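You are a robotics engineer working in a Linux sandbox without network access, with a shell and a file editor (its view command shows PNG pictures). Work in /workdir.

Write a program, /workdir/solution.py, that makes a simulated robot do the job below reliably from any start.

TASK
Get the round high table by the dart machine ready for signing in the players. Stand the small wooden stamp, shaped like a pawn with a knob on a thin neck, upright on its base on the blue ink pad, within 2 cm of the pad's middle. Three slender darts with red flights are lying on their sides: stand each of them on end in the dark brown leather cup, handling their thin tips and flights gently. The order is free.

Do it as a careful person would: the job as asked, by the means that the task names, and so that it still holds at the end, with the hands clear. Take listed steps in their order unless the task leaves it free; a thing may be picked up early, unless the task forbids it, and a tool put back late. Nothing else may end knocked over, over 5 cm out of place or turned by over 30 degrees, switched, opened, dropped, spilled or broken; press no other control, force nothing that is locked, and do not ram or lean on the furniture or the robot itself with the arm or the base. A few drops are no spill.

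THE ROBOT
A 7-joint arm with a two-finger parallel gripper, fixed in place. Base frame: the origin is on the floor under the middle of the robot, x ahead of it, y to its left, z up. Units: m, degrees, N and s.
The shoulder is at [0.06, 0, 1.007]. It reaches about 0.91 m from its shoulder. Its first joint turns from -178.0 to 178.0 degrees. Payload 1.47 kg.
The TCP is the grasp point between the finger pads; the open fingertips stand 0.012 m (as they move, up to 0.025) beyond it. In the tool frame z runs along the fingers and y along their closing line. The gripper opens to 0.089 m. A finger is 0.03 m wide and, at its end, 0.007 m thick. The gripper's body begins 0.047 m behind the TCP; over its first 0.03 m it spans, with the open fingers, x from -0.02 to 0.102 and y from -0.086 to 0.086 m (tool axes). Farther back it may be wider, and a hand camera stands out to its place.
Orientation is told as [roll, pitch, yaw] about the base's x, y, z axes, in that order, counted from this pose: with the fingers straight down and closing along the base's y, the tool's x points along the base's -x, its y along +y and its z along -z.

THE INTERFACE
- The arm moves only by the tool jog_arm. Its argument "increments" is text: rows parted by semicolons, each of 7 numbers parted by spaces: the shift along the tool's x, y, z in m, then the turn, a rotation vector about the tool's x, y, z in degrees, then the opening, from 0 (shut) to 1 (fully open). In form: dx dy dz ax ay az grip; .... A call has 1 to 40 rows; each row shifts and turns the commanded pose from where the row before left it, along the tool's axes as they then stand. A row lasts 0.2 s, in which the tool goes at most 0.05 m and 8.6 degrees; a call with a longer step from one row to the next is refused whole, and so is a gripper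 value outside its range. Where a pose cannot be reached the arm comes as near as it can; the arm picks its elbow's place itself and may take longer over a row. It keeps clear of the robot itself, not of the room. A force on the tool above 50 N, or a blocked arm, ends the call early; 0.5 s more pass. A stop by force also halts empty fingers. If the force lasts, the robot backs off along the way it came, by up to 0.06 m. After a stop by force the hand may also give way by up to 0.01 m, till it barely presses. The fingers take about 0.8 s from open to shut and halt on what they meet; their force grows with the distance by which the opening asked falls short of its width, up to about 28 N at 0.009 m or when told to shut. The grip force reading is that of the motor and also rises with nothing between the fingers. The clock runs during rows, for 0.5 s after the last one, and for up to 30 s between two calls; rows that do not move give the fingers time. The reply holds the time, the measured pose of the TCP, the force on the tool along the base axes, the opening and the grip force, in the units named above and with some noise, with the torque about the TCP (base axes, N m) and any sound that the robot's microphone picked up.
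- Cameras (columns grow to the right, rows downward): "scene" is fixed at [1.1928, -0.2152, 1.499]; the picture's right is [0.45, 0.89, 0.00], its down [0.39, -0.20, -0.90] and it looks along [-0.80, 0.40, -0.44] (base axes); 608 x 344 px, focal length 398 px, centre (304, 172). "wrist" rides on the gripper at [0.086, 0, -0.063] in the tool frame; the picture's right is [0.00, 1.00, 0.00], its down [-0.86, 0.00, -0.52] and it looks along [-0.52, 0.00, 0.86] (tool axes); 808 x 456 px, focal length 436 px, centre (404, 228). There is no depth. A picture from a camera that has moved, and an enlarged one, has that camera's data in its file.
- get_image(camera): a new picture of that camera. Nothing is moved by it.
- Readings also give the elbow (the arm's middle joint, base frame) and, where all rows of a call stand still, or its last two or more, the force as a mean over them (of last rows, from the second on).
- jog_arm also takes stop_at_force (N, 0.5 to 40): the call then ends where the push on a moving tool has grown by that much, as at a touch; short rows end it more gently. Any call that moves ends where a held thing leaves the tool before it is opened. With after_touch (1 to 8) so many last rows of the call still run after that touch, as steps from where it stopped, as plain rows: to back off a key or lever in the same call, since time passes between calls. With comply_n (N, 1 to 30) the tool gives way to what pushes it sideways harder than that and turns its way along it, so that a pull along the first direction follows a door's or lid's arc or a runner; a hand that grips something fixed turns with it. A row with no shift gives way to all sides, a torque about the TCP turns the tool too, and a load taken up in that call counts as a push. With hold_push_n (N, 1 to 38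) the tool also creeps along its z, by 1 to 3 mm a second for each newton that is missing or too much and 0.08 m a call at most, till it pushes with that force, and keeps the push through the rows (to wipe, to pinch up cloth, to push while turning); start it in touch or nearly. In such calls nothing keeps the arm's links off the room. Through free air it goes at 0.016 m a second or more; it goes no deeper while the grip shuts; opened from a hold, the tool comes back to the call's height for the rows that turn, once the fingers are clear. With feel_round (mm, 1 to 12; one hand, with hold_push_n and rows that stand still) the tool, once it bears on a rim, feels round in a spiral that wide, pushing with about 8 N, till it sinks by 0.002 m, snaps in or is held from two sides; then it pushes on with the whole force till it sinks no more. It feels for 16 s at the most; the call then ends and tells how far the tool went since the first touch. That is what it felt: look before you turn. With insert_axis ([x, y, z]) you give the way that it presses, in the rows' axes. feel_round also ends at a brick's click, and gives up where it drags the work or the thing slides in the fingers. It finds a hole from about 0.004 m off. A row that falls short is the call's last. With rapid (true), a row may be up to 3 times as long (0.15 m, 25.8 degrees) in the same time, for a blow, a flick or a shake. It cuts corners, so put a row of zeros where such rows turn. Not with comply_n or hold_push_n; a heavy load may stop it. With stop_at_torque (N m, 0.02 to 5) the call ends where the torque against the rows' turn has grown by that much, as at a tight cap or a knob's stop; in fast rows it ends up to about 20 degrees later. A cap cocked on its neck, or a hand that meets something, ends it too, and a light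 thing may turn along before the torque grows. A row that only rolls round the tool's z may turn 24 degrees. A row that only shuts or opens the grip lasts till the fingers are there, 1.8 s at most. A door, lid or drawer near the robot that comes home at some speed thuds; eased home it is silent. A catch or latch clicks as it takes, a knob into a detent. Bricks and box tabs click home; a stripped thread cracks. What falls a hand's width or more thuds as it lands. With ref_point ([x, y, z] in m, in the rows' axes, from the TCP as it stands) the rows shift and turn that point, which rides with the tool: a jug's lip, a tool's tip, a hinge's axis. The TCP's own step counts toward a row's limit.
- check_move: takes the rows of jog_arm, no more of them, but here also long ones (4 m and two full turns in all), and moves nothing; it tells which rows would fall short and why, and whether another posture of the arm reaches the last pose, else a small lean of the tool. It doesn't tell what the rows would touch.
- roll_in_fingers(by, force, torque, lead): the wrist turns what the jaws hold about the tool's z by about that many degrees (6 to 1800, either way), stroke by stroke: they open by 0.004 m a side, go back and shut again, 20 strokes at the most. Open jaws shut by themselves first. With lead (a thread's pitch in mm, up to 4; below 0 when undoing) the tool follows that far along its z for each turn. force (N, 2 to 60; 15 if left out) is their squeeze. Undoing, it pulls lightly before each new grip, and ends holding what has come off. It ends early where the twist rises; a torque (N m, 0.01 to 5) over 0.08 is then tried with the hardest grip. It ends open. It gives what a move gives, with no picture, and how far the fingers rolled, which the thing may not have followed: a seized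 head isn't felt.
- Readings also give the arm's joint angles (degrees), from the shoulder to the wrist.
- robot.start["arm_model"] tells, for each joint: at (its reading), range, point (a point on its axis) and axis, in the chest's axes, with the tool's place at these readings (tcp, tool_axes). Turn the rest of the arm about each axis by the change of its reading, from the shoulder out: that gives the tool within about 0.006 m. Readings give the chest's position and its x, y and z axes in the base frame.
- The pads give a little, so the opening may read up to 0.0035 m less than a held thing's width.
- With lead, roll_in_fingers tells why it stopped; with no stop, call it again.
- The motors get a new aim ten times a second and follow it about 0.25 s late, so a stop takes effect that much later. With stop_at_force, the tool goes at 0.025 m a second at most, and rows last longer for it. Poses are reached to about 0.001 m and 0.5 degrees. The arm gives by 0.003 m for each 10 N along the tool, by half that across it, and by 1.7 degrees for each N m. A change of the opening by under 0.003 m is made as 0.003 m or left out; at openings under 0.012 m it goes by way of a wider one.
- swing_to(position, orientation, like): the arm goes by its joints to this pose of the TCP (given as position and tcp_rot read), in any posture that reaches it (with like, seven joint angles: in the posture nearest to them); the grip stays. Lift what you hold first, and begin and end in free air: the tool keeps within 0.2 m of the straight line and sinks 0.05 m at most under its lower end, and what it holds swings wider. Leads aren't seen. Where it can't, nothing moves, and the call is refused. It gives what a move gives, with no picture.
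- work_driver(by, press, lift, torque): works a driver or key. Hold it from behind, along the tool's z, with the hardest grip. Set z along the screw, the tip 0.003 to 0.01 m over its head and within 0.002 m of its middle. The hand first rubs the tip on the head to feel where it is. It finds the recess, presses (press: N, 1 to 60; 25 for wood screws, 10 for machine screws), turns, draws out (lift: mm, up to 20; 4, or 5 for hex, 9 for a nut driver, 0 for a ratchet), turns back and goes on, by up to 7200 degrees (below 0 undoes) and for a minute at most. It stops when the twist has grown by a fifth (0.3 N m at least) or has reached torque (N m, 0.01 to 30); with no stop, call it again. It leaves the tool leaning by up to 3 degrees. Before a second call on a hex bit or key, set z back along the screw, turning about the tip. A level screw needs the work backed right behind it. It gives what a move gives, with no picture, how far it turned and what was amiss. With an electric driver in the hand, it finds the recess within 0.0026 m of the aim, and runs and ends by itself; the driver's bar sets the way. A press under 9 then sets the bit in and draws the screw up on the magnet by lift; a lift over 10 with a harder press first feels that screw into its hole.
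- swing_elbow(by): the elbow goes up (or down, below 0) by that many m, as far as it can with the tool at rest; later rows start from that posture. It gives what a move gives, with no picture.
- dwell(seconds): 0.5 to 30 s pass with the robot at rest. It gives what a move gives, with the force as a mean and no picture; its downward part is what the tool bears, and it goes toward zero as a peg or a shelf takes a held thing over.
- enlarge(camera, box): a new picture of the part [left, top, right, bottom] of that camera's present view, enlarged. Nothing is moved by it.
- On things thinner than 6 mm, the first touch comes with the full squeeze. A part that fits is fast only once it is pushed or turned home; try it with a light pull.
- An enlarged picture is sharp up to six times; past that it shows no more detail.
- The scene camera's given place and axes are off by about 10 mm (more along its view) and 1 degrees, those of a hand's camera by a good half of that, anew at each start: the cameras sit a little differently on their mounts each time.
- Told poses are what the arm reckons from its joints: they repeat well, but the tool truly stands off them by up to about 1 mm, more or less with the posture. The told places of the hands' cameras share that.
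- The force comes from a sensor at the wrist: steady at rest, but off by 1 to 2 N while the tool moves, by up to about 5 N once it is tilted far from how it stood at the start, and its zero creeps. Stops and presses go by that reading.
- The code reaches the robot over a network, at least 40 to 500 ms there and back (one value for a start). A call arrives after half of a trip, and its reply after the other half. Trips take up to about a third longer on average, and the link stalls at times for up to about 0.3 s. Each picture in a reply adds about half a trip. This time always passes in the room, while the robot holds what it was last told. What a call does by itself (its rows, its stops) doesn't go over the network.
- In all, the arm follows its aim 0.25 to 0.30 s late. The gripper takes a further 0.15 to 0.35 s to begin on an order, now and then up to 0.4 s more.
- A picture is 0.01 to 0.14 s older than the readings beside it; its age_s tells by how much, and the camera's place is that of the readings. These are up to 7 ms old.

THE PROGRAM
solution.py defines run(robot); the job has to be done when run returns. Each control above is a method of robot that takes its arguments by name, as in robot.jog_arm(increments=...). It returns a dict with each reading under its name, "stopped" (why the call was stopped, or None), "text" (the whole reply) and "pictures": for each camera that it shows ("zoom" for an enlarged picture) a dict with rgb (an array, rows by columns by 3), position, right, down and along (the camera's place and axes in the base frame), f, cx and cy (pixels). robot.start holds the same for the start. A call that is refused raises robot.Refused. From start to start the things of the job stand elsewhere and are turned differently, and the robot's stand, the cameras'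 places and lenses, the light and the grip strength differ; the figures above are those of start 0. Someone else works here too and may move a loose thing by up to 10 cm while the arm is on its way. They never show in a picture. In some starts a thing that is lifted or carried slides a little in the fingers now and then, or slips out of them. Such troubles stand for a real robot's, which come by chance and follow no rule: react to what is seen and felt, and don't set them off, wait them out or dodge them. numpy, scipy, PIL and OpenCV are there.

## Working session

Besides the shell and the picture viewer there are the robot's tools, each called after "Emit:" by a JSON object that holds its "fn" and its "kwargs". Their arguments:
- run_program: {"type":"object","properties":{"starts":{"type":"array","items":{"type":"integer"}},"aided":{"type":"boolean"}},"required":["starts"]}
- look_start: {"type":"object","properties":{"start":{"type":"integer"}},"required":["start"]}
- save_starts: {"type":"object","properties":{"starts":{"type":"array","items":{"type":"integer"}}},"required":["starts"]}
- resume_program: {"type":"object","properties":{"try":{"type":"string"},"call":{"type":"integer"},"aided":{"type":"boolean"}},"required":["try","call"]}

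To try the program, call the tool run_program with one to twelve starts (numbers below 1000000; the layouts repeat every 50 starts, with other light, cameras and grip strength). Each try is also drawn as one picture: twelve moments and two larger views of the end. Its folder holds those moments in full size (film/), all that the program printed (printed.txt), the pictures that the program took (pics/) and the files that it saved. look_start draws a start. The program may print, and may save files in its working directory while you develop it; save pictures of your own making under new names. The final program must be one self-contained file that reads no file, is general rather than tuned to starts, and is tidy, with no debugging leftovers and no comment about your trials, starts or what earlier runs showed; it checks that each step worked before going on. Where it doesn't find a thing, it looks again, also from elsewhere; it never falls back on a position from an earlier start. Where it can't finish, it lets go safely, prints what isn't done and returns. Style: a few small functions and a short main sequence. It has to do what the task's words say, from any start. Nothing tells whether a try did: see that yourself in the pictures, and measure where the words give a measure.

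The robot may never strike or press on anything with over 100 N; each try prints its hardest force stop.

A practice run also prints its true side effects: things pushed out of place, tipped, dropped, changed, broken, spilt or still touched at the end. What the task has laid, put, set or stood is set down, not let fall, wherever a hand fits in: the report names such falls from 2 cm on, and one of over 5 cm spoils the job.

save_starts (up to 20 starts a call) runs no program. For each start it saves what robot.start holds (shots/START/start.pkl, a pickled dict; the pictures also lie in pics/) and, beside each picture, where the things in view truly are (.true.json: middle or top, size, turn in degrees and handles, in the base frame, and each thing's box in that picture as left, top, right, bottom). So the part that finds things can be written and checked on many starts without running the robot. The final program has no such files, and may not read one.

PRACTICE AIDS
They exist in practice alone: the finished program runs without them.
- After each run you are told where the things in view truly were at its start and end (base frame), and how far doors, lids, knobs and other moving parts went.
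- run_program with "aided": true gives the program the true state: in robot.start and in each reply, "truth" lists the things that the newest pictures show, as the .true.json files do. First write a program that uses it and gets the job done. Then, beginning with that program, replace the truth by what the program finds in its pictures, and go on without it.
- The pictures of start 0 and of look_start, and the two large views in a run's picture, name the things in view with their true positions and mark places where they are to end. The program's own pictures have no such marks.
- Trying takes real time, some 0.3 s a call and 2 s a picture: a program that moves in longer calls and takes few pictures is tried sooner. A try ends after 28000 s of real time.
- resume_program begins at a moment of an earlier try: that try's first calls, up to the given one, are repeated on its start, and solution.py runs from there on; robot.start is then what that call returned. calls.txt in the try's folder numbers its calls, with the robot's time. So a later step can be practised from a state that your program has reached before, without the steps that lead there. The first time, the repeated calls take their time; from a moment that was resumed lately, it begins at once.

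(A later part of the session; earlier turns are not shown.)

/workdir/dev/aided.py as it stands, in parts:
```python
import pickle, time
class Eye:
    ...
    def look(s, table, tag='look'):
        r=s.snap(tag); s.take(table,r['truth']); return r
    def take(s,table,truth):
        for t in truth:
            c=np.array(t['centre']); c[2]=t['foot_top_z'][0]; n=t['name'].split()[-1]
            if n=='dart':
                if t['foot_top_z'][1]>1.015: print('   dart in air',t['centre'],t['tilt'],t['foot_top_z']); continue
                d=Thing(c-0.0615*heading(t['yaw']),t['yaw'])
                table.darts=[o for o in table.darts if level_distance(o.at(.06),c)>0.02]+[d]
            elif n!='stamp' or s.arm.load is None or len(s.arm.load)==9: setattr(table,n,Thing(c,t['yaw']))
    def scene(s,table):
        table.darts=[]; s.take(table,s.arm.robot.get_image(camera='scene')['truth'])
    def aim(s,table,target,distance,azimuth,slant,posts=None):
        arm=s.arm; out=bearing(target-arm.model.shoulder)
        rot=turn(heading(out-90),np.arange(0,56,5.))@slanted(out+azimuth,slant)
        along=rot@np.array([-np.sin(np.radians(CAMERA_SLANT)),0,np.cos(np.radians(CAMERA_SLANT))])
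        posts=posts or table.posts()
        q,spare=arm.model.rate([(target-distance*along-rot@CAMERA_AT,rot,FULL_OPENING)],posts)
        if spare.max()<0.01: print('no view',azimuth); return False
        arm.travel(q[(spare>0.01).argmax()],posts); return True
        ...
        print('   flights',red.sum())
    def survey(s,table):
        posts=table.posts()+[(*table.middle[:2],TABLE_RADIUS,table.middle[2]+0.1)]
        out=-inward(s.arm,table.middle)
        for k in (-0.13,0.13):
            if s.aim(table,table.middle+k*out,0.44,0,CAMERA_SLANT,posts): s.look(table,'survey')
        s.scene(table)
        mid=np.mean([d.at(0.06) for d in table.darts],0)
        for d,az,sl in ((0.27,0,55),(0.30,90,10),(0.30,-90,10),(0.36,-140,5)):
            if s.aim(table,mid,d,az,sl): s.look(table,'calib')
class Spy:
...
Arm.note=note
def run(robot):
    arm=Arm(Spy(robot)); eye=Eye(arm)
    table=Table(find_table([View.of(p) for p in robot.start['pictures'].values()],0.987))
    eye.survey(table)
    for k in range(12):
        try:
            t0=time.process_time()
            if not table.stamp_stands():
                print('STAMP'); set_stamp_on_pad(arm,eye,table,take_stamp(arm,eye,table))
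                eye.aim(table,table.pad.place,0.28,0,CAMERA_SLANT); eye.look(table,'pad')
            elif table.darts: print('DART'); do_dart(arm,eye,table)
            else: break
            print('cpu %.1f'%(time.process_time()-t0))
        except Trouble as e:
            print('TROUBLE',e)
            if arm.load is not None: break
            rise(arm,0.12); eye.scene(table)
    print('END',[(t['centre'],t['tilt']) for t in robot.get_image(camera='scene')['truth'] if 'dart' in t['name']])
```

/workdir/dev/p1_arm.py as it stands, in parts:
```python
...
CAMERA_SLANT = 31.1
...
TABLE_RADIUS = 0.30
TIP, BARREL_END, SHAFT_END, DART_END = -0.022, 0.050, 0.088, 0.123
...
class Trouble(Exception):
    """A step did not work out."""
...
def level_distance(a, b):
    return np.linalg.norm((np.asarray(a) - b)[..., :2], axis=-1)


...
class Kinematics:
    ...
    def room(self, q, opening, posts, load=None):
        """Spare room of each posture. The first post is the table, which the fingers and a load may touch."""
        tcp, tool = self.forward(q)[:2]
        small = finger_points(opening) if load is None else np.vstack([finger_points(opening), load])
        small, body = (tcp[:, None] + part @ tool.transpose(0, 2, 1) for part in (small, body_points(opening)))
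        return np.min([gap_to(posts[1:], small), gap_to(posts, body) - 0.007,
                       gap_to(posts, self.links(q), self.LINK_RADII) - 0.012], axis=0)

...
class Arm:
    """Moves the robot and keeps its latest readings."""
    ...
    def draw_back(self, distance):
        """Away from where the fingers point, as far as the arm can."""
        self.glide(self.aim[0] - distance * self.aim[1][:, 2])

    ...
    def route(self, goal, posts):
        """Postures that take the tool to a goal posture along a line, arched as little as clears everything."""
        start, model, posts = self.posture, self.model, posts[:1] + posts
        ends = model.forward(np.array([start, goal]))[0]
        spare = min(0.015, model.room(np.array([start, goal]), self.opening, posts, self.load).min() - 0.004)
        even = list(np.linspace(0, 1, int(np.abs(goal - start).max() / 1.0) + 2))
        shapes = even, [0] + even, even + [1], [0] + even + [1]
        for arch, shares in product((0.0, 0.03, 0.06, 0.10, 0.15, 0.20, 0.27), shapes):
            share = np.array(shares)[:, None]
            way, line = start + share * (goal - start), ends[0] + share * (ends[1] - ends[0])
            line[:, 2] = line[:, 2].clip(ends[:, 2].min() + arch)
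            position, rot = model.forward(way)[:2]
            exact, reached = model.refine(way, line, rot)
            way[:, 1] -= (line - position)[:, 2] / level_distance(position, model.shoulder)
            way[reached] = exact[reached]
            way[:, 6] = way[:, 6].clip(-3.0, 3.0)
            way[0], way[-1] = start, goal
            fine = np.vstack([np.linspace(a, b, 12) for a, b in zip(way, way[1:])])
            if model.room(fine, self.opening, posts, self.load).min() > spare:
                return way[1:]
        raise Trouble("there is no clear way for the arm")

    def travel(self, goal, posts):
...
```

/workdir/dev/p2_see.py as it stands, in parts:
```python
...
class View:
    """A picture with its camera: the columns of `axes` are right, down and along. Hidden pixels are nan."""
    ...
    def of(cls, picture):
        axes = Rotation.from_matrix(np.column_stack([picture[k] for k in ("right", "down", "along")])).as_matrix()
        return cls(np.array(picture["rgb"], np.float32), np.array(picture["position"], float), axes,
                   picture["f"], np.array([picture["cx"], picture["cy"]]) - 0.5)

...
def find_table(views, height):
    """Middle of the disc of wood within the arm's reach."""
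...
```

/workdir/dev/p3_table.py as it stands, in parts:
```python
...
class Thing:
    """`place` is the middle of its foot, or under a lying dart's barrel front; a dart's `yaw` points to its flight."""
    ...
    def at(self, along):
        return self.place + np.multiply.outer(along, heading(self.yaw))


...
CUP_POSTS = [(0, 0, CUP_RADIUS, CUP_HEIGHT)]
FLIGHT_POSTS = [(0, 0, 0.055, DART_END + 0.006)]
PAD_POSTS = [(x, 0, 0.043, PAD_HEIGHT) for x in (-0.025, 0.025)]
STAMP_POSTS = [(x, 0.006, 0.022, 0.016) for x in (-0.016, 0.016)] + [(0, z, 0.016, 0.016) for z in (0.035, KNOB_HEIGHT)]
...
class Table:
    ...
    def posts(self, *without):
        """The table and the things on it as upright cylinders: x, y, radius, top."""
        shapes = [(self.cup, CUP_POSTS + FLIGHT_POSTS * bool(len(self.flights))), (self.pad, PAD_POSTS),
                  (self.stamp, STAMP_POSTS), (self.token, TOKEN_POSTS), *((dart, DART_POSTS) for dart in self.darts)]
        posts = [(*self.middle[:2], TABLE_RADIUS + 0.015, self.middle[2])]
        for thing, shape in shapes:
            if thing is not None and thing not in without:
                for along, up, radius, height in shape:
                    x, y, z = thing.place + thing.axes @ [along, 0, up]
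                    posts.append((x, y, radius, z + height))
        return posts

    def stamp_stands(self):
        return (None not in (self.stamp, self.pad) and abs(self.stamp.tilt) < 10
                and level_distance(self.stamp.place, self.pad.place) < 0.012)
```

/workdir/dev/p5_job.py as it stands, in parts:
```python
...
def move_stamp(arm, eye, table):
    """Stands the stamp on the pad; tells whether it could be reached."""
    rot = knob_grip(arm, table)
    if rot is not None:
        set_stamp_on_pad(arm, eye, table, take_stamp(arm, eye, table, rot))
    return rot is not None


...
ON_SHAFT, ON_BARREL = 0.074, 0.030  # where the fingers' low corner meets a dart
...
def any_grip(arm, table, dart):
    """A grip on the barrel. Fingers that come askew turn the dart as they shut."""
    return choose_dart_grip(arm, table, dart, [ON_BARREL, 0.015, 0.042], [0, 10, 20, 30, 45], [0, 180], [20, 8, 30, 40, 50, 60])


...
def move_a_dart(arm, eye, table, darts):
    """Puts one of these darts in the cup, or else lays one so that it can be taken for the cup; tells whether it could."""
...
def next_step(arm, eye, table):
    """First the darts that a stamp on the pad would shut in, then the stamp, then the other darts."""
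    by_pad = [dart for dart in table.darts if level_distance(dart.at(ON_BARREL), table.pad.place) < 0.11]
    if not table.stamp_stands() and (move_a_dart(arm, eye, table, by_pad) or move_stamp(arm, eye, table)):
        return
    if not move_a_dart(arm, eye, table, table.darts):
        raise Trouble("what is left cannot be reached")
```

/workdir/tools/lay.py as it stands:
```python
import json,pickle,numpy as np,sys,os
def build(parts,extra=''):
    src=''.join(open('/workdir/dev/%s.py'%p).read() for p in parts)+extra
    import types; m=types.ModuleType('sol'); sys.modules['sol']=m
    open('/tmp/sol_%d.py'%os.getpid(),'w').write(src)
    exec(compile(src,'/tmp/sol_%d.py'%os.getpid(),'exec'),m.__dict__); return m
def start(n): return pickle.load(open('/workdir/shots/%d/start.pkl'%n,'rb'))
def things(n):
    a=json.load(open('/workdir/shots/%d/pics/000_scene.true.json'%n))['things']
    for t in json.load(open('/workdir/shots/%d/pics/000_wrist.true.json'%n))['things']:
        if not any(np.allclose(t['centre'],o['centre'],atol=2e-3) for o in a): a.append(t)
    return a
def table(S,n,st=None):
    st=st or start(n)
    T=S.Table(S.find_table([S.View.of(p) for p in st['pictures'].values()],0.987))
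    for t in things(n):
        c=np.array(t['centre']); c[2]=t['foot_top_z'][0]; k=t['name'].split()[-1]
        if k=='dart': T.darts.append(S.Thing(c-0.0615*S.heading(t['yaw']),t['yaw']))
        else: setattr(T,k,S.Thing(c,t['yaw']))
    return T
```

View /workdir/view/lay.png

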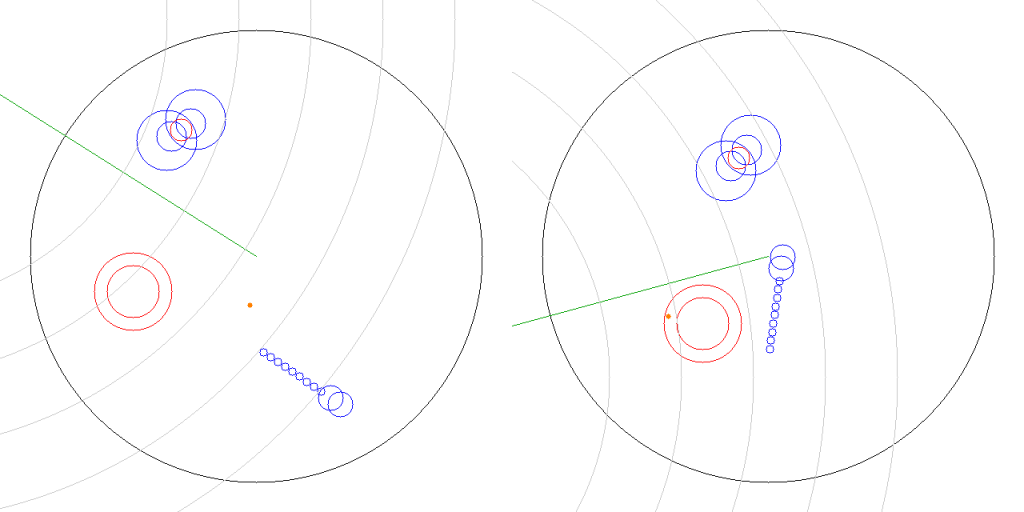

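```bash
cd /workdir && python3 - <<'E'
s=open('dev/p1_arm.py').read()
s=s.replace('''        spare = min(0.015, model.room(np.array([start, goal]), self.opening, posts, self.load).min() - 0.004)
''','''        wanted = min(0.015, model.room(np.array([start, goal]), self.opening, posts, self.load).min() - 0.003)
        best, most = None, min(0.0, wanted)
''')
s=s.replace('''            if model.room(fine, self.opening, posts, self.load).min() > spare:
                return way[1:]
        raise Trouble("there is no clear way for the arm")
''','''            if (spare := model.room(fine, self.opening, posts, self.load).min()) > most:
                best, most = way[1:], spare
                if spare > wanted:
                    break
        if best is None:
            raise Trouble("there is no clear way for the arm")
        return best
''')
open('dev/p1_arm.py','w').write(s)
s=open('dev/p3_table.py').read()
s=s.replace('''FLIGHT_POSTS = [(0, 0, 0.055, DART_END + 0.006)]
''','')
s=s.replace('''CUP_POSTS + FLIGHT_POSTS * bool(len(self.flights)))''','CUP_POSTS)')
s=s.replace('''        return posts

    def stamp''','''        if self.cup is not None and self.cup not in without:
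            spots = self.cup.place + np.unique((self.flights / 0.012).round(), axis=0) * 0.012
            posts += [(x, y, 0.010, self.cup.place[2] + DART_END + 0.004) for x, y, _ in spots]
        return posts

    def stamp''')
open('dev/p3_table.py','w').write(s)
s=open('dev/p5_job.py').read()
s=s.replace("[ON_BARREL, 0.015, 0.042]","[ON_BARREL, 0.012, 0.062]")
s=s.replace('''    """First the darts that a stamp on the pad would shut in, then the stamp, then the other darts."""
    by_pad = [dart for dart in table.darts if level_distance(dart.at(ON_BARREL), table.pad.place) < 0.11]
    if not table.stamp_stands() and (move_a_dart(arm, eye, table, by_pad) or move_stamp(arm, eye, table)):
        return
    if not move_a_dart(arm, eye, table, table.darts):
        raise Trouble("what is left cannot be reached")
''','''    """First the darts that the stamp on the pad or darts in the cup would shut in, then the stamp, then the other darts."""
    close = [dart for dart in table.darts if level_distance([table.pad.place, table.cup.place], dart.at(ON_BARREL)).min() < 0.11]
    if not (move_a_dart(arm, eye, table, close) or (not table.stamp_stands() and move_stamp(arm, eye, table))
            or move_a_dart(arm, eye, table, table.darts)):
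        raise Trouble("what is left cannot be reached")
''')
open('dev/p5_job.py','w').write(s)
E
(python3 tools/fake.py - > /tmp/f0.txt; python3 tools/fake.py 2 > /tmp/f2.txt ) & (python3 tools/fake.py 1 > /tmp/f1.txt;  python3 tools/fake.py 1 tip > /tmp/f3.txt); wait; for i in 0 1 2 3; do echo f$i; grep -v " ok .*short 0" /tmp/f$i.txt; awk '{print $8}' /tmp/f$i.txt | sort | uniq -c | tr '\n' ' '; echo; done
```

```text
f0
     15 0.23      25 0.25 
f1
     15 0.23      25 0.25 
f2
10 TROUBLE what is left cannot be reached sw 28 short 0 maxh 0.23 maxr 0.29 cpu 2.9 [(72, 21, 1), (342, 21, 1)] [(0, 20), (0, 20)]
     16 0.23      23 0.25       1 reached 
f3
1 TROUBLE what is left cannot be reached sw 0 short 0 maxh 0.00 maxr 0.00 cpu 0.1 [] []
2 TROUBLE what is left cannot be reached sw 0 short 0 maxh 0.00 maxr 0.00 cpu 0.1 [] []
11 TROUBLE what is left cannot be reached sw 0 short 0 maxh 0.00 maxr 0.00 cpu 0.4 [] []
15 TROUBLE what is left cannot be reached sw 0 short 0 maxh 0.00 maxr 0.00 cpu 0.4 [] []
18 TROUBLE what is left cannot be reached sw 0 short 0 maxh 0.00 maxr 0.00 cpu 0.1 [] []
27 TROUBLE what is left cannot be reached sw 0 short 0 maxh 0.00 maxr 0.00 cpu 0.2 [] []
29 TROUBLE what is left cannot be reached sw 0 short 0 maxh 0.00 maxr 0.00 cpu 0.4 [] []
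38 TROUBLE what is left cannot be reached sw 0 short 0 maxh 0.00 maxr 0.00 cpu 0.4 [] []
      9 0.11      13 0.12       1 0.15       8 0.16       1 0.21       8 reached 
```

```bash
cd /workdir && python3 - <<'E'
s=open('dev/aided.py').read()
a=s.index('def run(robot)')
s=s[:a]+'''def run(robot):
    arm=Arm(Spy(robot)); eye=Eye(arm)
    table=Table(find_table([View.of(p) for p in robot.start['pictures'].values()],0.987))
    eye.survey(table); bad=0
    for k in range(16):
        try:
            if table.stamp_stands() and not table.darts: break
            was=table.stamp_stands(); print('STEP')
            next_step(arm,eye,table)
            if table.stamp_stands() and not was:
                eye.aim(table,table.pad.place,0.28,0,CAMERA_SLANT); eye.look(table,'pad')
        except Trouble as e:
            print('TROUBLE',e); bad+=1
            if arm.load is not None or bad>4: break
            eye.scene(table)
            try: arm.draw_back(0.05); eye.survey(table,False)
            except Trouble as e: print('TROUBLE2',e); break
    eye.survey(table,False)
    print('END',[(t['name'][-5:],t['centre'],t['tilt']) for t in robot.get_image(camera='scene')['truth'] if 'dart' in t['name'] or 'stamp' in t['name']])
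    sys.stdout.flush()
    for k in range(60): print('.')
'''
s=s.replace('import pickle, time','import pickle, time, sys')
s=s.replace("def survey(s,table):","def survey(s,table,cal=True):")
s=s.replace("""        posts=table.posts()+[(*table.middle[:2],TABLE_RADIUS,table.middle[2]+0.1)]
""","""        posts=table.posts()+[(*table.middle[:2],TABLE_RADIUS,table.middle[2]+0.1)]*cal
""")
s=s.replace("        mid=np.mean","        if not cal: return\n        mid=np.mean")
s=s.replace("((0.27,0,55),(0.30,90,10),(0.30,-90,10),(0.36,-140,5))","((0.30,90,15),(0.30,0,50),(0.30,-90,15))")
s=s.replace("print('   dart in air',t['centre'],t['tilt'],t['foot_top_z']); continue","continue")
s=s.replace("elif n!='stamp' or s.arm.load is None or len(s.arm.load)==9: setattr(table,n,Thing(c,t['yaw']))","""elif n!='stamp' or s.arm.load is None or len(s.arm.load)==9:
                if t['tilt']>3: print('TILTED',t)
                setattr(table,n,Thing(c,t['yaw']))""")
open('dev/aided.py','w').write(s)
E
cat dev/p1_arm.py dev/p2_see.py dev/p3_table.py dev/p5_job.py dev/aided.py > solution.py; python3 -c "import solution"
```

```text
(no output)
```

Emit:
{"fn": "run_program", "kwargs": {"starts": [0,1,10,32], "aided": true}}

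```text
start 0: the program ran to its end; ended at 335 s after 205 calls; force stops 0; side effects: none; picture: runs/007_start0/film.png
truly, at the start (base frame, m): rubber stamp middle [0.485, 0.294, 1.026], turned -135.0 degrees; ink pad middle [0.579, 0.357, 0.994], turned -41.0 degrees; soft-tip dart middle [0.717, 0.192, 0.992], turned 102.0 degrees; dice cup middle [0.506, 0.122, 1.032], turned -144.0 degrees; soft-tip dart middle [0.642, 0.068, 0.992], turned -130.0 degrees; soft-tip dart middle [0.715, -0.003, 0.992], turned -92.0 degrees
truly, at the end (base frame, m): rubber stamp middle [0.58, 0.358, 1.039], turned -161.0 degrees; ink pad middle [0.579, 0.357, 0.994], turned -41.0 degrees; soft-tip dart middle [0.524, 0.137, 1.051], turned 27.0 degrees; dice cup middle [0.506, 0.122, 1.032], turned -144.0 degrees; soft-tip dart middle [0.524, 0.107, 1.052], turned -38.0 degrees; soft-tip dart middle [0.517, 0.13, 1.051], turned 38.0 degrees; brass token middle [0.667, 0.313, 0.988], turned 109.0 degrees
[0.6931, 0.0709, 1.2392] F[-0.4, 0.0, -0.2] o0.0036 q[0, 10, -5, 77, 39, 64, -12]  dq4 err [-0.2 -0.2  0.1] 0.2
      swi t300.5 [0.6187, 0.0778, 1.239] F[-0.4, -0.1, -0.3] o0.0036 q[3, -2, -6, 89, 33, 68, 35]  dq5 err [-0.1  0.7 -0.1] 0.2
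      swi t302.6 [0.5444, 0.083, 1.2394] F[-0.3, -0.2, -0.2] o0.0036 q[2, -13, -2, 98, 26, 73, 86]  dq0 err [ 0.2 -0.2  0.3] 0.1
      swi t304.7 [0.4697, 0.0896, 1.2175] F[-0.2, 0.0, -0.2] o0.0036 q[2, -26, 1, 109, 18, 75, 139]  dq1 err [ 0.1  0.3 -0.5] 0.1
      jog t306.7 [0.4998, 0.1163, 1.1889] F[-0.3, 0.1, 0.0] o0.0036 q[3, -21, 4, 111, 19, 68, 141]  err [-0.1 -0.2  0.9] 0.2
      jog t309.2 [0.4931, 0.1104, 1.1216] F[0.0, 0.2, -0.2] o0.0036 q[4, -27, 2, 129, 26, 53, 133]  err [-0.1 -0.2  0. ] 0.2
      jog t315.1 [0.5017, 0.1178, 1.0778] F[0.0, 0.2, -0.1] o0.0036 q[3, -22, 5, 130, 23, 51, 135] ['stopped in row 23: the force on the tool changed by as much as was asked; the commanded pose now lies on the r'] err [ 0.3 -0.1 -0.2] 0.2
   cup: azimuth [42.] reach [0.021] gap [0.001] touched True [ 0.0003 -0.0001 -0.0002]
      jog t317.0 [0.5016, 0.1178, 1.0779] F[-0.1, 0.1, 0.0] o0.012 q[3, -22, 5, 130, 23, 51, 135]  err [-0.1  0.   0.1] 0.0
      jog t318.7 [0.4914, 0.1082, 1.1041] F[-0.2, 0.1, -0.4] o0.012 q[2, -25, 4, 127, 22, 56, 135]  err [ 0.2 -0.  -0.1] 0.1
      jog t320.6 [0.4838, 0.1021, 1.127] F[-0.1, -0.1, -0.1] o0.0399 q[2, -26, 4, 125, 21, 60, 136]  err [-0.5  0.2  0.1] 0.1
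      jog t322.6 [0.4665, 0.0866, 1.1961] F[-0.2, -0.2, -0.1] o0.0888 q[0, -28, 2, 114, 20, 72, 137]  err [-0.3  0.7  0.2] 0.1
      swi t324.6 [0.4668, 0.0942, 1.203] F[-0.2, 0.0, -0.2] o0.0888 q[4, -28, 2, 114, 13, 69, 91]  dq0 err [ 0.2 -0.2 -0.5] 0.3
      swi t326.5 [0.4664, 0.1026, 1.2112] F[-0.3, 0.2, 0.0] o0.0884 q[10, -30, 1, 115, 7, 67, 46]  dq0 err [-0.1 -0.2  0.1] 0.3
      swi t328.5 [0.4659, 0.1112, 1.2189] F[0.0, 0.0, 0.0] o0.0888 q[15, -31, 0, 116, 0, 64, 0]  dq0 err [-0.5  0.   0.3] 0.3
   flights 1352
      swi t330.9 [0.4634, 0.149, 1.3288] F[-0.1, 0.1, -0.2] o0.0888 q[20, -20, 0, 88, 0, 81, 0]  dq0 err [-0.1  0.2  0.2] 0.1
      swi t333.1 [0.6528, 0.2186, 1.3158] F[-0.4, 0.2, 0.1] o0.0888 q[19, 10, 1, 64, 0, 65, 0]  dq0 err [ 0.5  0.1 -0.5] 0.3
END [('stamp', [0.58, 0.358, 1.039], 0), (' dart', [0.524, 0.137, 1.051], 75), (' dart', [0.524, 0.107, 1.052], 77), (' dart', [0.517, 0.13, 1.051], 77)]
.
.
.
.
.
.
.
.
.
.
.
.
.
.
.
.
.
.
.
.
.
.
.
.
.
.
.
.
.
.
.
.
.
.
.
.
.
.
.
.
.
.
.
.
.
.
.
.
.
.
.
.
.
.
.
.
.
.
.
.

start 1: the program ran to its end; ended at 258 s after 197 calls; force stops 0; side effects: none; picture: runs/007_start1/film.png
truly, at the start (base frame, m): rubber stamp middle [0.344, -0.489, 1.026], turned 135.0 degrees; ink pad middle [0.342, -0.614, 0.994], turned -51.0 degrees; soft-tip dart middle [0.291, -0.76, 0.992], turned 139.0 degrees; dice cup middle [0.279, -0.419, 1.032], turned -57.0 degrees; soft-tip dart middle [0.198, -0.848, 0.992], turned 53.0 degrees; soft-tip dart middle [0.084, -0.8, 0.992], turned 148.0 degrees
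truly, at the end (base frame, m): rubber stamp middle [0.342, -0.614, 1.039], turned 129.0 degrees; ink pad middle [0.342, -0.614, 0.994], turned -51.0 degrees; soft-tip dart middle [0.257, -0.427, 1.052], turned -158.0 degrees; dice cup middle [0.279, -0.419, 1.032], turned -57.0 degrees; soft-tip dart middle [0.285, -0.431, 1.05], turned -62.0 degrees; soft-tip dart middle [0.284, -0.441, 1.051], turned -98.0 degrees; brass token middle [0.354, -0.811, 0.988], turned 19.0 degrees
 -2.9] o0.0036 q[-84, 29, -2, 84, 49, 28, -62]  err [-0.5  0.2 -0.3] 0.0
   usable ######..........................#################..######### out 298 r 0.47
      swi t232.8 [0.2104, -0.5607, 1.2397] F[-1.9, -0.8, -2.2] o0.0036 q[-82, 0, -1, 86, 24, 64, -120]  dq5 err [-0.3 -0.2  0.7] 0.1
      swi t234.5 [0.2636, -0.3726, 1.2179] F[-1.6, -0.9, -1.5] o0.0036 q[-55, -28, -2, 112, -9, 69, -164]  dq3 err [-0.1  0.2  0.1] 0.1
      jog t235.6 [0.2752, -0.4086, 1.1877] F[-1.6, -0.2, -1.4] o0.0036 q[-54, -22, -4, 113, -9, 62, -164]  err [-0.2  0.1 -0.1] 0.1
      jog t237.6 [0.2718, -0.3997, 1.1211] F[-1.9, -0.8, -1.9] o0.0036 q[-55, -29, -4, 132, -13, 44, -160]  err [-0.8  0.5 -0.3] 0.1
      jog t243.1 [0.276, -0.411, 1.078] F[-1.7, -0.3, -1.1] o0.0036 q[-55, -23, -5, 131, -11, 45, -162] ['stopped in row 23: the force on the tool changed by as much as was asked; the commanded pose now lies on the r'] err [ 0.  -0.4  0.2] 0.1
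   cup: azimuth [288.] reach [0.018] gap [0.001] touched True [ 0.     -0.0004  0.0002]
      jog t244.3 [0.276, -0.411, 1.078] F[-1.8, -0.3, -1.6] o0.012 q[-55, -23, -5, 131, -11, 45, -162]  err [0. 0. 0.] 0.0
      jog t245.7 [0.2721, -0.3971, 1.1041] F[-1.8, -0.7, -1.6] o0.012 q[-54, -26, -4, 130, -11, 50, -162]  err [ 0.5  0.6 -0.4] 0.0
      jog t247.3 [0.2687, -0.3882, 1.1274] F[-1.7, -0.4, -1.2] o0.04 q[-54, -28, -4, 127, -10, 54, -162]  err [-0.   0.6  0.2] 0.0
      jog t249.2 [0.2618, -0.3655, 1.1966] F[-2.2, -0.8, -1.3] o0.0889 q[-54, -30, -3, 117, -9, 66, -163]  err [0.3 1.  0.2] 0.0
      swi t251.1 [0.2612, -0.3714, 1.2035] F[-1.8, -0.2, -1.5] o0.0889 q[-57, -30, -2, 117, -6, 65, -108]  dq0 err [ 0.1 -0.2  0. ] 0.2
      swi t252.9 [0.2608, -0.3769, 1.2115] F[-1.5, -0.9, -1.3] o0.0889 q[-59, -29, -2, 116, -4, 64, -54]  dq0 err [ 0.3 -0.   0.4] 0.2
      swi t254.8 [0.2598, -0.3827, 1.2182] F[-1.9, -0.3, -1.4] o0.0889 q[-61, -29, -1, 115, -1, 63, 0]  dq1 err [-0.2 -0.1 -0.4] 0.3
   flights 1421
      swi t256.5 [0.2114, -0.4693, 1.3291] F[-1.8, -0.7, -1.7] o0.0889 q[-68, -8, -4, 77, 0, 80, 0]  dq4 err [-0.  -0.1  0.5] 0.3
      swi t258.0 [0.2639, -0.6338, 1.3067] F[-2.3, -1.1, -2.1] o0.0889 q[-68, 13, -6, 66, 2, 56, -1]  dq5 err [-0.7 -0.   0.3] 0.5
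END [('stamp', [0.342, -0.614, 1.039], 0), (' dart', [0.257, -0.427, 1.052], 77), (' dart', [0.285, -0.431, 1.05], 72), (' dart', [0.284, -0.441, 1.051], 74)]
.
.
.
.
.
.
.
.
.
.
.
.
.
.
.
.
.
.
.
.
.
.
.
.
.
.
.
.
.
.
.
.
.
.
.
.
.
.
.
.
.
.
.
.
.
.
.
.
.
.
.
.
.
.
.
.
.
.
.
.

start 10: the program ran to its end; ended at 232 s after 171 calls; force stops 0; side effects: none; picture: runs/007_start10/film.png
truly, at the start (base frame, m): rubber stamp middle [0.548, 0.204, 1.026], turned -135.0 degrees; ink pad middle [0.462, 0.272, 0.994], turned -90.0 degrees; soft-tip dart middle [0.762, 0.225, 0.992], turned 139.0 degrees; dice cup middle [0.585, 0.01, 1.032], turned 123.0 degrees; soft-tip dart middle [0.701, 0.092, 0.992], turned -140.0 degrees; soft-tip dart middle [0.855, 0.095, 0.992], turned -64.0 degrees
truly, at the end (base frame, m): rubber stamp middle [0.461, 0.272, 1.039], turned -90.0 degrees; ink pad middle [0.463, 0.272, 0.994], turned -90.0 degrees; soft-tip dart middle [0.59, 0.022, 1.049], turned 59.0 degrees; dice cup middle [0.585, 0.01, 1.032], turned 123.0 degrees; soft-tip dart middle [0.588, 0.031, 1.05], turned 124.0 degrees; brass token middle [0.718, 0.365, 0.988], turned 109.0 degrees
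ommanded pose now lies on the ro'] err [-0.  -0.1 10.2] 0.1
      jog t201.7 [0.6118, 0.2199, 1.0157] F[-0.3, 0.0, 0.8] o0.0035 q[24, 1, -3, 124, 50, 17, -61]  err [ 0.  -0.1 -0.1] 0.0
      jog t202.9 [0.6027, 0.2163, 1.041] F[-0.2, 0.3, 0.0] o0.0035 q[24, -3, -3, 125, 43, 19, -55]  err [0.2 0.  0.2] 0.0
   usable ..##############..............................#############. out 1 r 0.53
      swi t205.3 [0.5904, 0.1331, 1.2408] F[-0.2, -0.1, 0.2] o0.0035 q[13, -7, -9, 96, 31, 63, 8]  dq4 err [-0.1 -0.1  0.6] 0.2
      swi t207.1 [0.578, 0.0498, 1.2402] F[-0.5, -0.2, 0.2] o0.0035 q[6, -3, -14, 87, 34, 80, 52]  dq12 err [-0.2 -0.6 -0. ] 0.2
      swi t208.8 [0.5654, -0.0325, 1.2155] F[-0.3, -0.2, 0.3] o0.0035 q[-18, 4, -2, 79, 33, 94, 98]  dq1 err [-0.5 -0.1  0.2] 0.3
      jog t210.0 [0.5757, -0.0102, 1.1851] F[-0.4, 0.0, 0.6] o0.0035 q[-15, 2, 0, 86, 33, 87, 98]  err [-0.1  0.1 -0.2] 0.2
      jog t211.8 [0.5719, -0.0184, 1.1367] F[-0.2, 0.1, 0.2] o0.0035 q[-17, 0, -2, 98, 39, 80, 89]  err [-0.4 -0.1  0. ] 0.3
      jog t217.0 [0.5764, -0.0084, 1.093] F[-0.5, -0.2, 0.0] o0.0035 q[-14, 0, 0, 103, 34, 74, 91]  err [-0.2  0.1  0.2] 0.3
   cup: azimuth [66.] reach [0.0045] gap [0.0185] touched False [-0.0002  0.0001  0.0002]
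      jog t218.2 [0.5764, -0.0086, 1.0929] F[-0.3, -0.1, 0.1] o0.0119 q[-14, 0, 0, 103, 34, 74, 91]  err [-0.2 -0.1  0.1] 0.3
      jog t219.7 [0.5697, -0.0231, 1.1185] F[-0.1, 0.0, 0.1] o0.0119 q[-16, 0, -1, 99, 33, 79, 91]  err [-0.2  0.3  0.5] 0.3
      jog t221.3 [0.5656, -0.034, 1.1398] F[-0.4, -0.1, 0.1] o0.04 q[-16, 0, -2, 95, 33, 82, 92]  err [ 0.1 -0.6  0. ] 0.2
      jog t223.1 [0.554, -0.059, 1.207] F[-0.3, 0.0, 0.3] o0.0888 q[-19, 3, -4, 81, 33, 95, 94]  err [-0.4 -0.7  0.3] 0.2
      swi t224.9 [0.5489, -0.0248, 1.2129] F[-0.5, -0.1, 0.4] o0.0888 q[-12, -8, 1, 92, 17, 80, 48]  dq3 err [-0.1 -0.   0.3] 0.2
      swi t226.7 [0.544, 0.0096, 1.2185] F[-0.4, -0.1, 0.4] o0.0888 q[0, -19, 1, 107, 0, 61, 0]  dq0 err [ 0.1  0.4 -0.1] 0.4
   flights 1054
      swi t229.0 [0.5049, 0.1754, 1.3285] F[-0.4, -0.1, 0.3] o0.0888 q[21, -11, 1, 80, 0, 80, 0]  dq1 err [-0.1 -1.4 -0.1] 0.3
      swi t231.5 [0.6914, 0.2507, 1.3167] F[0.1, -0.1, 0.8] o0.0888 q[21, 26, 2, 42, -1, 72, 0]  dq1 err [-0.7 -0.4  0.4] 0.1
END [('stamp', [0.461, 0.272, 1.039], 0), (' dart', [0.59, 0.022, 1.049], 111), (' dart', [0.588, 0.031, 1.05], 73)]
.
.
.
.
.
.
.
.
.
.
.
.
.
.
.
.
.
.
.
.
.
.
.
.
.
.
.
.
.
.
.
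.
.
.
.
.
.
.
.
.
.
.
.
.
.
.
.
.
.
.
.
.
.
.
.
.
.
.
.
.

start 32: the program ran to its end; ended at 226 s after 151 calls; force stops 0; side effects: none; picture: runs/007_start32/film.png
truly, at the start (base frame, m): rubber stamp middle [0.74, -0.003, 1.026], turned 45.0 degrees; ink pad middle [0.612, -0.067, 0.994], turned 45.0 degrees; soft-tip dart middle [0.62, 0.114, 0.992], turned 57.0 degrees; dice cup middle [0.645, 0.288, 1.032], turned -179.0 degrees; soft-tip dart middle [0.49, 0.029, 0.992], turned 40.0 degrees; soft-tip dart middle [0.447, 0.124, 0.992], turned 173.0 degrees
truly, at the end (base frame, m): rubber stamp middle [0.611, -0.067, 1.039], turned 45.0 degrees; ink pad middle [0.612, -0.067, 0.994], turned 45.0 degrees; soft-tip dart middle [0.657, 0.284, 1.052], turned -23.0 degrees; dice cup middle [0.645, 0.289, 1.032], turned -179.0 degrees; soft-tip dart middle [0.664, 0.277, 1.051], turned -9.0 degrees; soft-tip dart middle [0.662, 0.303, 1.051], turned 56.0 degrees
1.0852] F[-0.4, 0.0, 1.3] o0.0035 q[22, -9, 6, 122, -57, 48, 42]  dq1 err [-0.5  0.2  0.2] 0.1
      swi t196.0 [0.5874, 0.2, 1.1295] F[-1.0, -0.2, 0.8] o0.0035 q[26, -1, 8, 105, -48, 62, -7]  dq4 err [-0.1  0.3  0.3] 0.1
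      swi t197.9 [0.5955, 0.2543, 1.1733] F[-0.3, -0.3, 0.4] o0.0035 q[35, 10, 4, 82, -37, 75, -61]  dq1 err [ 0.1  0.5 -0.1] 0.4
      swi t200.0 [0.6032, 0.3079, 1.2185] F[0.8, 0.3, 0.0] o0.0035 q[37, 30, 4, 42, -27, 95, -121]  dq4 err [ 0.  -0.1  1. ] 0.2
      jog t201.3 [0.6382, 0.2927, 1.1873] F[-0.2, -0.3, 0.3] o0.0035 q[34, 30, 4, 47, -26, 88, -122]  err [ 0.6  0.  -0.2] 0.2
      jog t203.6 [0.6286, 0.2961, 1.1214] F[-0.6, -0.4, 0.6] o0.0035 q[37, 19, 0, 77, -31, 69, -112]  err [-0.9 -0.2 -0.1] 0.2
      jog t209.2 [0.6391, 0.2919, 1.0785] F[-0.6, -0.4, 0.9] o0.0035 q[34, 22, 1, 77, -26, 67, -114] ['stopped in row 23: the force on the tool changed by as much as was asked; the commanded pose now lies on the r'] err [-0.3  0.   1. ] 0.3
   cup: azimuth [336.] reach [0.018] gap [0.001] touched True [-0.0003  0.      0.001 ]
      jog t210.5 [0.6391, 0.2919, 1.0784] F[-0.4, -0.3, 0.6] o0.0121 q[34, 22, 1, 77, -26, 68, -114]  err [ 0.   0.  -0.1] 0.0
      jog t212.0 [0.6261, 0.2981, 1.1048] F[-0.2, -0.4, 0.3] o0.0121 q[35, 21, 2, 75, -26, 72, -114]  err [-0.1  0.4 -0.1] 0.2
      jog t213.7 [0.6177, 0.3021, 1.1274] F[-0.4, -0.2, 0.6] o0.0402 q[35, 20, 2, 71, -26, 75, -115]  err [ 0.2  0.6 -0.2] 0.2
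      jog t215.5 [0.5961, 0.3108, 1.1964] F[-0.1, -0.1, 0.3] o0.0885 q[38, 24, 3, 55, -26, 88, -118]  err [ 0.1 -0.4 -0.2] 0.4
      swi t217.2 [0.6002, 0.2966, 1.2044] F[-0.2, -0.5, 0.7] o0.0885 q[35, 17, 0, 64, -16, 80, -79]  dq1 err [-0.  -0.5  0.5] 0.3
      swi t218.8 [0.6042, 0.2838, 1.2108] F[0.6, -0.7, 0.8] o0.0885 q[33, 11, -3, 72, -8, 71, -41]  dq3 err [ 0.  -0.2 -0.5] 0.2
      swi t220.5 [0.6084, 0.2705, 1.2185] F[0.4, -0.8, 1.2] o0.0885 q[32, 6, -6, 81, 1, 62, 0]  dq5 err [ 0.2 -0.3 -0.1] 0.3
   flights 1163
      swi t222.8 [0.5033, 0.0818, 1.3279] F[0.6, -0.8, 1.1] o0.0885 q[10, -16, 0, 85, 0, 80, 0]  dq0 err [-0.4  0.6 -0.7] 0.1
      swi t225.3 [0.7006, 0.1166, 1.3182] F[0.1, -0.6, 1.0] o0.0885 q[10, 16, 1, 56, 0, 67, 0]  dq0 err [-1.1 -0.8  1.9] 0.2
END [('stamp', [0.611, -0.067, 1.039], 0), (' dart', [0.657, 0.284, 1.052], 76), (' dart', [0.664, 0.277, 1.051], 73), (' dart', [0.662, 0.303, 1.051], 75)]
.
.
.
.
.
.
.
.
.
.
.
.
.
.
.
.
.
.
.
.
.
.
.
.
.
.
.
.
.
.
.
.
.
.
.
.
.
.
.
.
.
.
.
.
.
.
.
.
.
.
.
.
.
.
.
.
.
.
.
.
```

```bash
cd /workdir; for n in 0 1 10 32; do echo == $n; grep -v "^      \|^\.$\|usable\|STEP" runs/007_start$n/printed.txt | cut -c1-170; done
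```

```text
== 0
   cup: azimuth [312.] reach [0.021] gap [0.001] touched True [ 0.0005 -0.0001  0.0006]
   flights 537
   stage 0.03 170.0 20.0
TROUBLE the fingers missed the dart
   stage 0.03 -10.0 50.0
TROUBLE the held thing left the fingers
   stage 0.03 0.0 20.0
   cup: azimuth [42.] reach [0.021] gap [0.001] touched True [-0.0009 -0.      0.005 ]
   flights 1131
   stage 0.03 180.0 30.0
   cup: azimuth [42.] reach [0.021] gap [0.001] touched True [ 0.0003 -0.0001 -0.0002]
   flights 1352
END [('stamp', [0.58, 0.358, 1.039], 0), (' dart', [0.524, 0.137, 1.051], 75), (' dart', [0.524, 0.107, 1.052], 77), (' dart', [0.517, 0.13, 1.051], 77)]
== 1
TROUBLE the held thing left the fingers
TROUBLE the held thing left the fingers
   cup: azimuth [192.] reach [0.021] gap [0.001] touched False [ 0.0002 -0.0001  0.0007]
   flights 585
   stage 0.062 180.0 60.0
   cup: azimuth [288.] reach [0.021] gap [0.001] touched False [-0.0003 -0.0005 -0.0004]
   flights 1139
   stage 0.03 200.0 60.0
TROUBLE the held thing left the fingers
   cup: azimuth [288.] reach [0.018] gap [0.001] touched True [ 0.     -0.0004  0.0002]
   flights 1421
END [('stamp', [0.342, -0.614, 1.039], 0), (' dart', [0.257, -0.427, 1.052], 77), (' dart', [0.285, -0.431, 1.05], 72), (' dart', [0.284, -0.441, 1.051], 74)]
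== 10
TROUBLE the held thing left the fingers
   stage 0.03 180.0 20.0
TROUBLE the held thing left the fingers
   stage 0.03 180.0 20.0
   cup: azimuth [72.] reach [0.021] gap [0.001] touched True [-0.      0.0002  0.0001]
   flights 842
   stage 0.03 20.0 50.0
   stage 0.03 180.0 20.0
   cup: azimuth [66.] reach [0.0045] gap [0.0185] touched False [-0.0002  0.0001  0.0002]
   flights 1054
END [('stamp', [0.461, 0.272, 1.039], 0), (' dart', [0.59, 0.022, 1.049], 111), (' dart', [0.588, 0.031, 1.05], 73)]
== 32
   cup: azimuth [42.] reach [0.021] gap [0.001] touched True [0.0002 0.0001 0.0011]
   flights 477
   stage 0.03 0.0 20.0
   cup: azimuth [336.] reach [0.018] gap [0.001] touched True [0.0003 0.0003 0.0011]
   flights 963
   stage 0.03 0.0 20.0
   cup: azimuth [336.] reach [0.018] gap [0.001] touched True [-0.0003  0.      0.001 ]
   flights 1163
END [('stamp', [0.611, -0.067, 1.039], 0), (' dart', [0.657, 0.284, 1.052], 76), (' dart', [0.664, 0.277, 1.051], 73), (' dart', [0.662, 0.303, 1.051], 75)]
```

View /workdir/runs/007_start10/film.png

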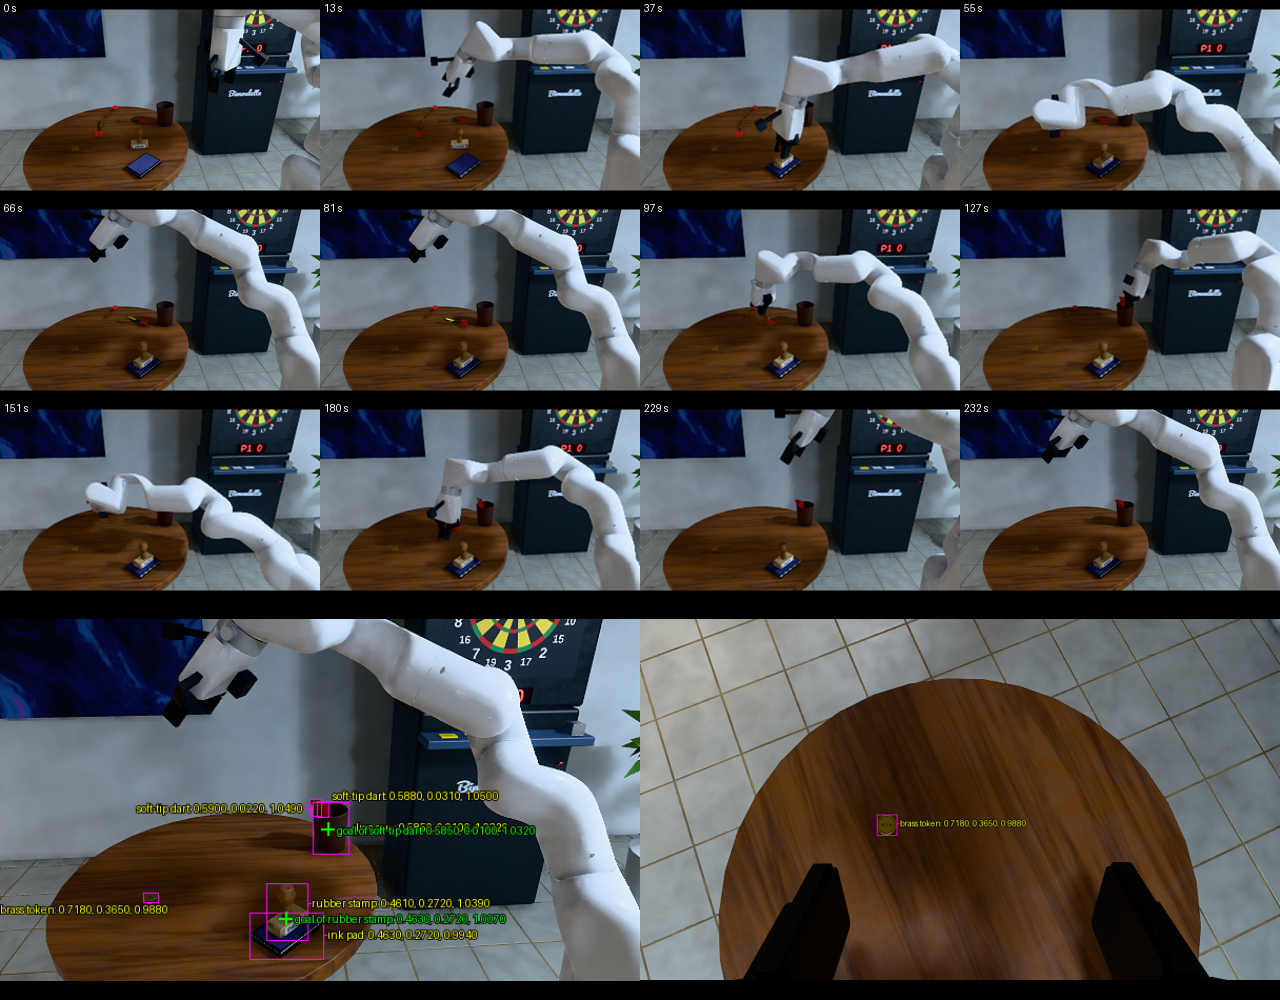

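```bash
cd /workdir && for n in 0 1 10; do echo == $n; grep -B6 "TROUBLE" runs/007_start$n/printed.txt | sed 's/the commanded.*\]/]/; s/^ *//; s/stopped in row.*asked;/touch/' | cut -c1-150; done
```

```text
== 0
jog t125.3 [0.5826, -0.0028, 1.1655] F[-0.1, -0.2, -0.1] o0.0447 q[-5, -19, 0, 122, 29, 38, -42]  err [-0.1  0.2 -0.1] 0.2
jog t127.8 [0.6329, -0.0022, 1.0551] F[-0.2, -0.1, 0.0] o0.0447 q[1, -6, -3, 126, 43, 23, -56]  err [ 0.5 -0.5 -0.5] 0.2
jog t129.8 [0.6859, 0.0173, 1.0283] F[-0.1, -0.2, 0.0] o0.0176 q[2, 6, -1, 117, 45, 19, -57]  err [ 0.3 -0.4  0.7] 0.2
jog t132.5 [0.6856, 0.0173, 1.0154] F[-0.2, -0.1, 0.7] o0.0176 q[2, 7, 0, 118, 48, 18, -60] ['touch ] 0.2
jog t134.0 [0.6856, 0.0173, 1.0154] F[-0.1, -0.1, 0.0] o0.0 q[2, 7, 0, 118, 48, 18, -60]  err [0. 0. 0.] 0.0
jog t135.5 [0.6856, 0.0173, 1.0154] F[-0.3, -0.2, -0.1] o0.0181 q[2, 7, 0, 118, 48, 18, -60]  err [0. 0. 0.] 0.0
TROUBLE the fingers missed the dart
--
jog t157.4 [0.7236, 0.1529, 1.0145] F[-0.3, 0.3, 0.5] o0.0239 q[-3, 46, 1, 56, 50, 86, -102] ['touch ] 0.1
jog t158.5 [0.7236, 0.1529, 1.0192] F[0.1, 0.0, -0.1] o0.0239 q[-3, 45, 1, 55, 49, 87, -101]  err [ 0.   0.  -0.3] 0.1
jog t160.0 [0.7235, 0.1528, 1.0199] F[-0.1, 0.1, 0.0] o0.0181 q[-3, 45, 1, 55, 49, 87, -101]  err [-0.1 -0.1  0.4] 0.1
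jog t162.0 [0.724, 0.1527, 1.0146] F[-0.3, -0.1, 0.5] o0.0181 q[-3, 46, 1, 56, 49, 86, -102] ['touch ] 0.1
jog t163.4 [0.7239, 0.1527, 1.0146] F[0.0, -0.1, 0.1] o0.0088 q[-3, 46, 1, 56, 49, 86, -102]  err [-0.1  0.   0. ] 0.1
jog t164.9 [0.7137, 0.1505, 1.04] F[-0.2, 0.0, -0.1] o0.0 q[-4, 42, 1, 57, 49, 88, -100] ['stopped in row 2: the held thing left the tool; ] 0.0
TROUBLE the held thing left the fingers
== 1
jog t23.0 [0.3332, -0.4715, 1.0893] F[-0.5, -0.2, -0.6] o0.0889 q[-63, 1, 3, 100, 0, 64, 0]  err [-0.4 -0.4  0.3] 0.1
jog t24.1 [0.3441, -0.4891, 1.0614] F[-0.6, -0.3, -0.2] o0.0601 q[-63, 5, 3, 100, 0, 60, 0]  err [ 0.1 -0.1  0.4] 0.1
jog t26.2 [0.3438, -0.4892, 1.0488] F[-0.3, 0.1, -0.5] o0.0601 q[-63, 5, 3, 102, 0, 58, 0]  err [-0.2 -0.2 -0.2] 0.1
jog t27.6 [0.3439, -0.4891, 1.0491] F[-0.3, 0.0, -0.3] o0.0281 q[-63, 5, 3, 102, 0, 58, 0]  err [-0.1 -0.1  0.1] 0.2
jog t28.6 [0.3389, -0.4804, 1.0742] F[-0.8, 0.0, -1.2] o0.0281 q[-62, 3, 3, 101, 0, 62, 0]  err [-0.1 -0.   0.2] 0.1
swi t30.2 [0.3442, -0.5831, 1.0852] F[-1.5, -0.7, -2.0] o0.0 q[-63, 24, -1, 71, 0, 71, 1] ['stopped: the held thing left the tool; ] 1.3
TROUBLE the held thing left the fingers
--
jog t61.7 [0.2149, -0.6575, 1.1653] F[-1.7, -0.3, -2.5] o0.0447 q[-82, 13, -4, 86, 46, 50, -65]  err [-0.2  0.5  0.3] 0.2
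jog t63.6 [0.2295, -0.7058, 1.0552] F[-1.6, -0.6, -2.3] o0.0447 q[-82, 26, -2, 85, 53, 41, -75]  err [0.6 0.2 0.2] 0.2
jog t65.1 [0.2751, -0.7457, 1.0273] F[-0.9, -0.6, -2.5] o0.0177 q[-80, 37, 1, 73, 49, 38, -70]  err [-0.1  0.5  0.3] 0.2
jog t67.7 [0.2754, -0.7457, 1.0146] F[-1.8, -0.5, -1.8] o0.0177 q[-80, 38, 2, 74, 50, 37, -71] ['touch ] 0.1
jog t69.3 [0.2754, -0.7456, 1.0145] F[-1.7, -0.6, -2.7] o0.0036 q[-80, 38, 2, 74, 50, 37, -71]  err [ 0.   0.1 -0.1] 0.1
jog t70.3 [0.2724, -0.7368, 1.0391] F[-1.6, -0.9, -2.5] o0.0 q[-80, 34, 1, 75, 49, 38, -69]  err [-0.2 -0.7 -0.5] 0.1
TROUBLE the held thing left the fingers
--
jog t206.8 [0.158, -0.7855, 1.0266] F[-3.0, -0.9, -2.9] o0.0177 q[-86, 38, 0, 73, 45, 30, -58]  err [-0.2  0.5 -0.4] 0.3
jog t209.2 [0.1585, -0.7861, 1.0147] F[-2.6, -0.9, -2.4] o0.0177 q[-86, 39, 0, 74, 46, 28, -60] ['touch ] 0.2
jog t210.4 [0.1585, -0.7861, 1.0145] F[-2.7, -0.8, -2.8] o0.0036 q[-86, 39, 0, 74, 46, 28, -60]  err [ 0.   0.  -0.2] 0.1
jog t211.4 [0.1567, -0.7765, 1.0395] F[-2.4, -0.7, -3.0] o0.0036 q[-85, 35, -1, 75, 44, 30, -58]  err [-0.6 -0.3 -0.2] 0.1
usable ######..........................#################...######## out 298 r 0.47
swi t213.2 [0.191, -0.7409, 1.095] F[0.5, -0.7, -1.6] o0.0 q[-84, 31, -2, 69, 34, 47, -65] ['stopped: the held thing left the tool; ] 68.3
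TROUBLE the held thing left the fingers
== 10
jog t51.7 [0.7457, 0.2394, 1.0266] F[-0.4, 0.0, -0.3] o0.0184 q[34, 40, -4, 64, -50, 66, 90]  err [-0.5  0.6 -0.4] 0.1
jog t54.1 [0.7458, 0.2395, 1.0147] F[-0.4, 0.1, 0.5] o0.0184 q[34, 40, -4, 66, -50, 65, 91] ['touch ] 0.1
jog t55.3 [0.7458, 0.2395, 1.0145] F[-0.1, 0.3, -0.3] o0.0035 q[34, 40, -4, 66, -50, 65, 91]  err [ 0.   0.  -0.2] 0.1
jog t57.1 [0.7374, 0.2351, 1.0393] F[0.2, 0.2, -0.3] o0.0035 q[34, 38, -4, 67, -50, 67, 90]  err [ 1.  -1.1 -0.4] 0.1
usable ..##############.............................##############. out 1 r 0.53
swi t59.0 [0.6866, 0.0543, 1.1492] F[-0.2, -4.5, 5.4] o0.0 q[16, 22, -4, 65, -22, 80, 91] ['stopped: the held thing left the tool; ] 14.7
TROUBLE the held thing left the fingers
--
jog t68.9 [0.659, 0.0908, 1.1611] F[-0.4, 0.4, 0.1] o0.0448 q[4, 14, 0, 73, 12, 77, -37]  err [-0.  -0.5 -0.4] 0.1
jog t70.9 [0.7083, 0.0997, 1.0525] F[-0.5, 0.3, 0.4] o0.0448 q[4, 23, 1, 79, 12, 62, -39]  err [ 0.  -0.2  1. ] 0.1
jog t72.2 [0.7291, 0.1173, 1.0234] F[0.2, -0.1, 0.1] o0.0175 q[6, 28, 1, 76, 12, 60, -38]  err [-0.1 -0.2 -0.1] 0.1
jog t74.1 [0.729, 0.1174, 1.0161] F[-0.6, 0.2, 0.9] o0.0175 q[6, 28, 1, 77, 12, 59, -38] ['touch ] 0.1
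jog t75.5 [0.7291, 0.1173, 1.0165] F[0.1, 0.0, 1.2] o0.0089 q[6, 28, 1, 77, 12, 58, -38]  err [ 0.1 -0.1  0.4] 0.1
jog t76.6 [0.7196, 0.116, 1.041] F[-0.4, 0.4, 0.0] o0.0008 q[6, 26, 1, 76, 12, 61, -37]  err [ 0.5  0.3 -0.1] 0.1
TROUBLE the held thing left the fingers
```

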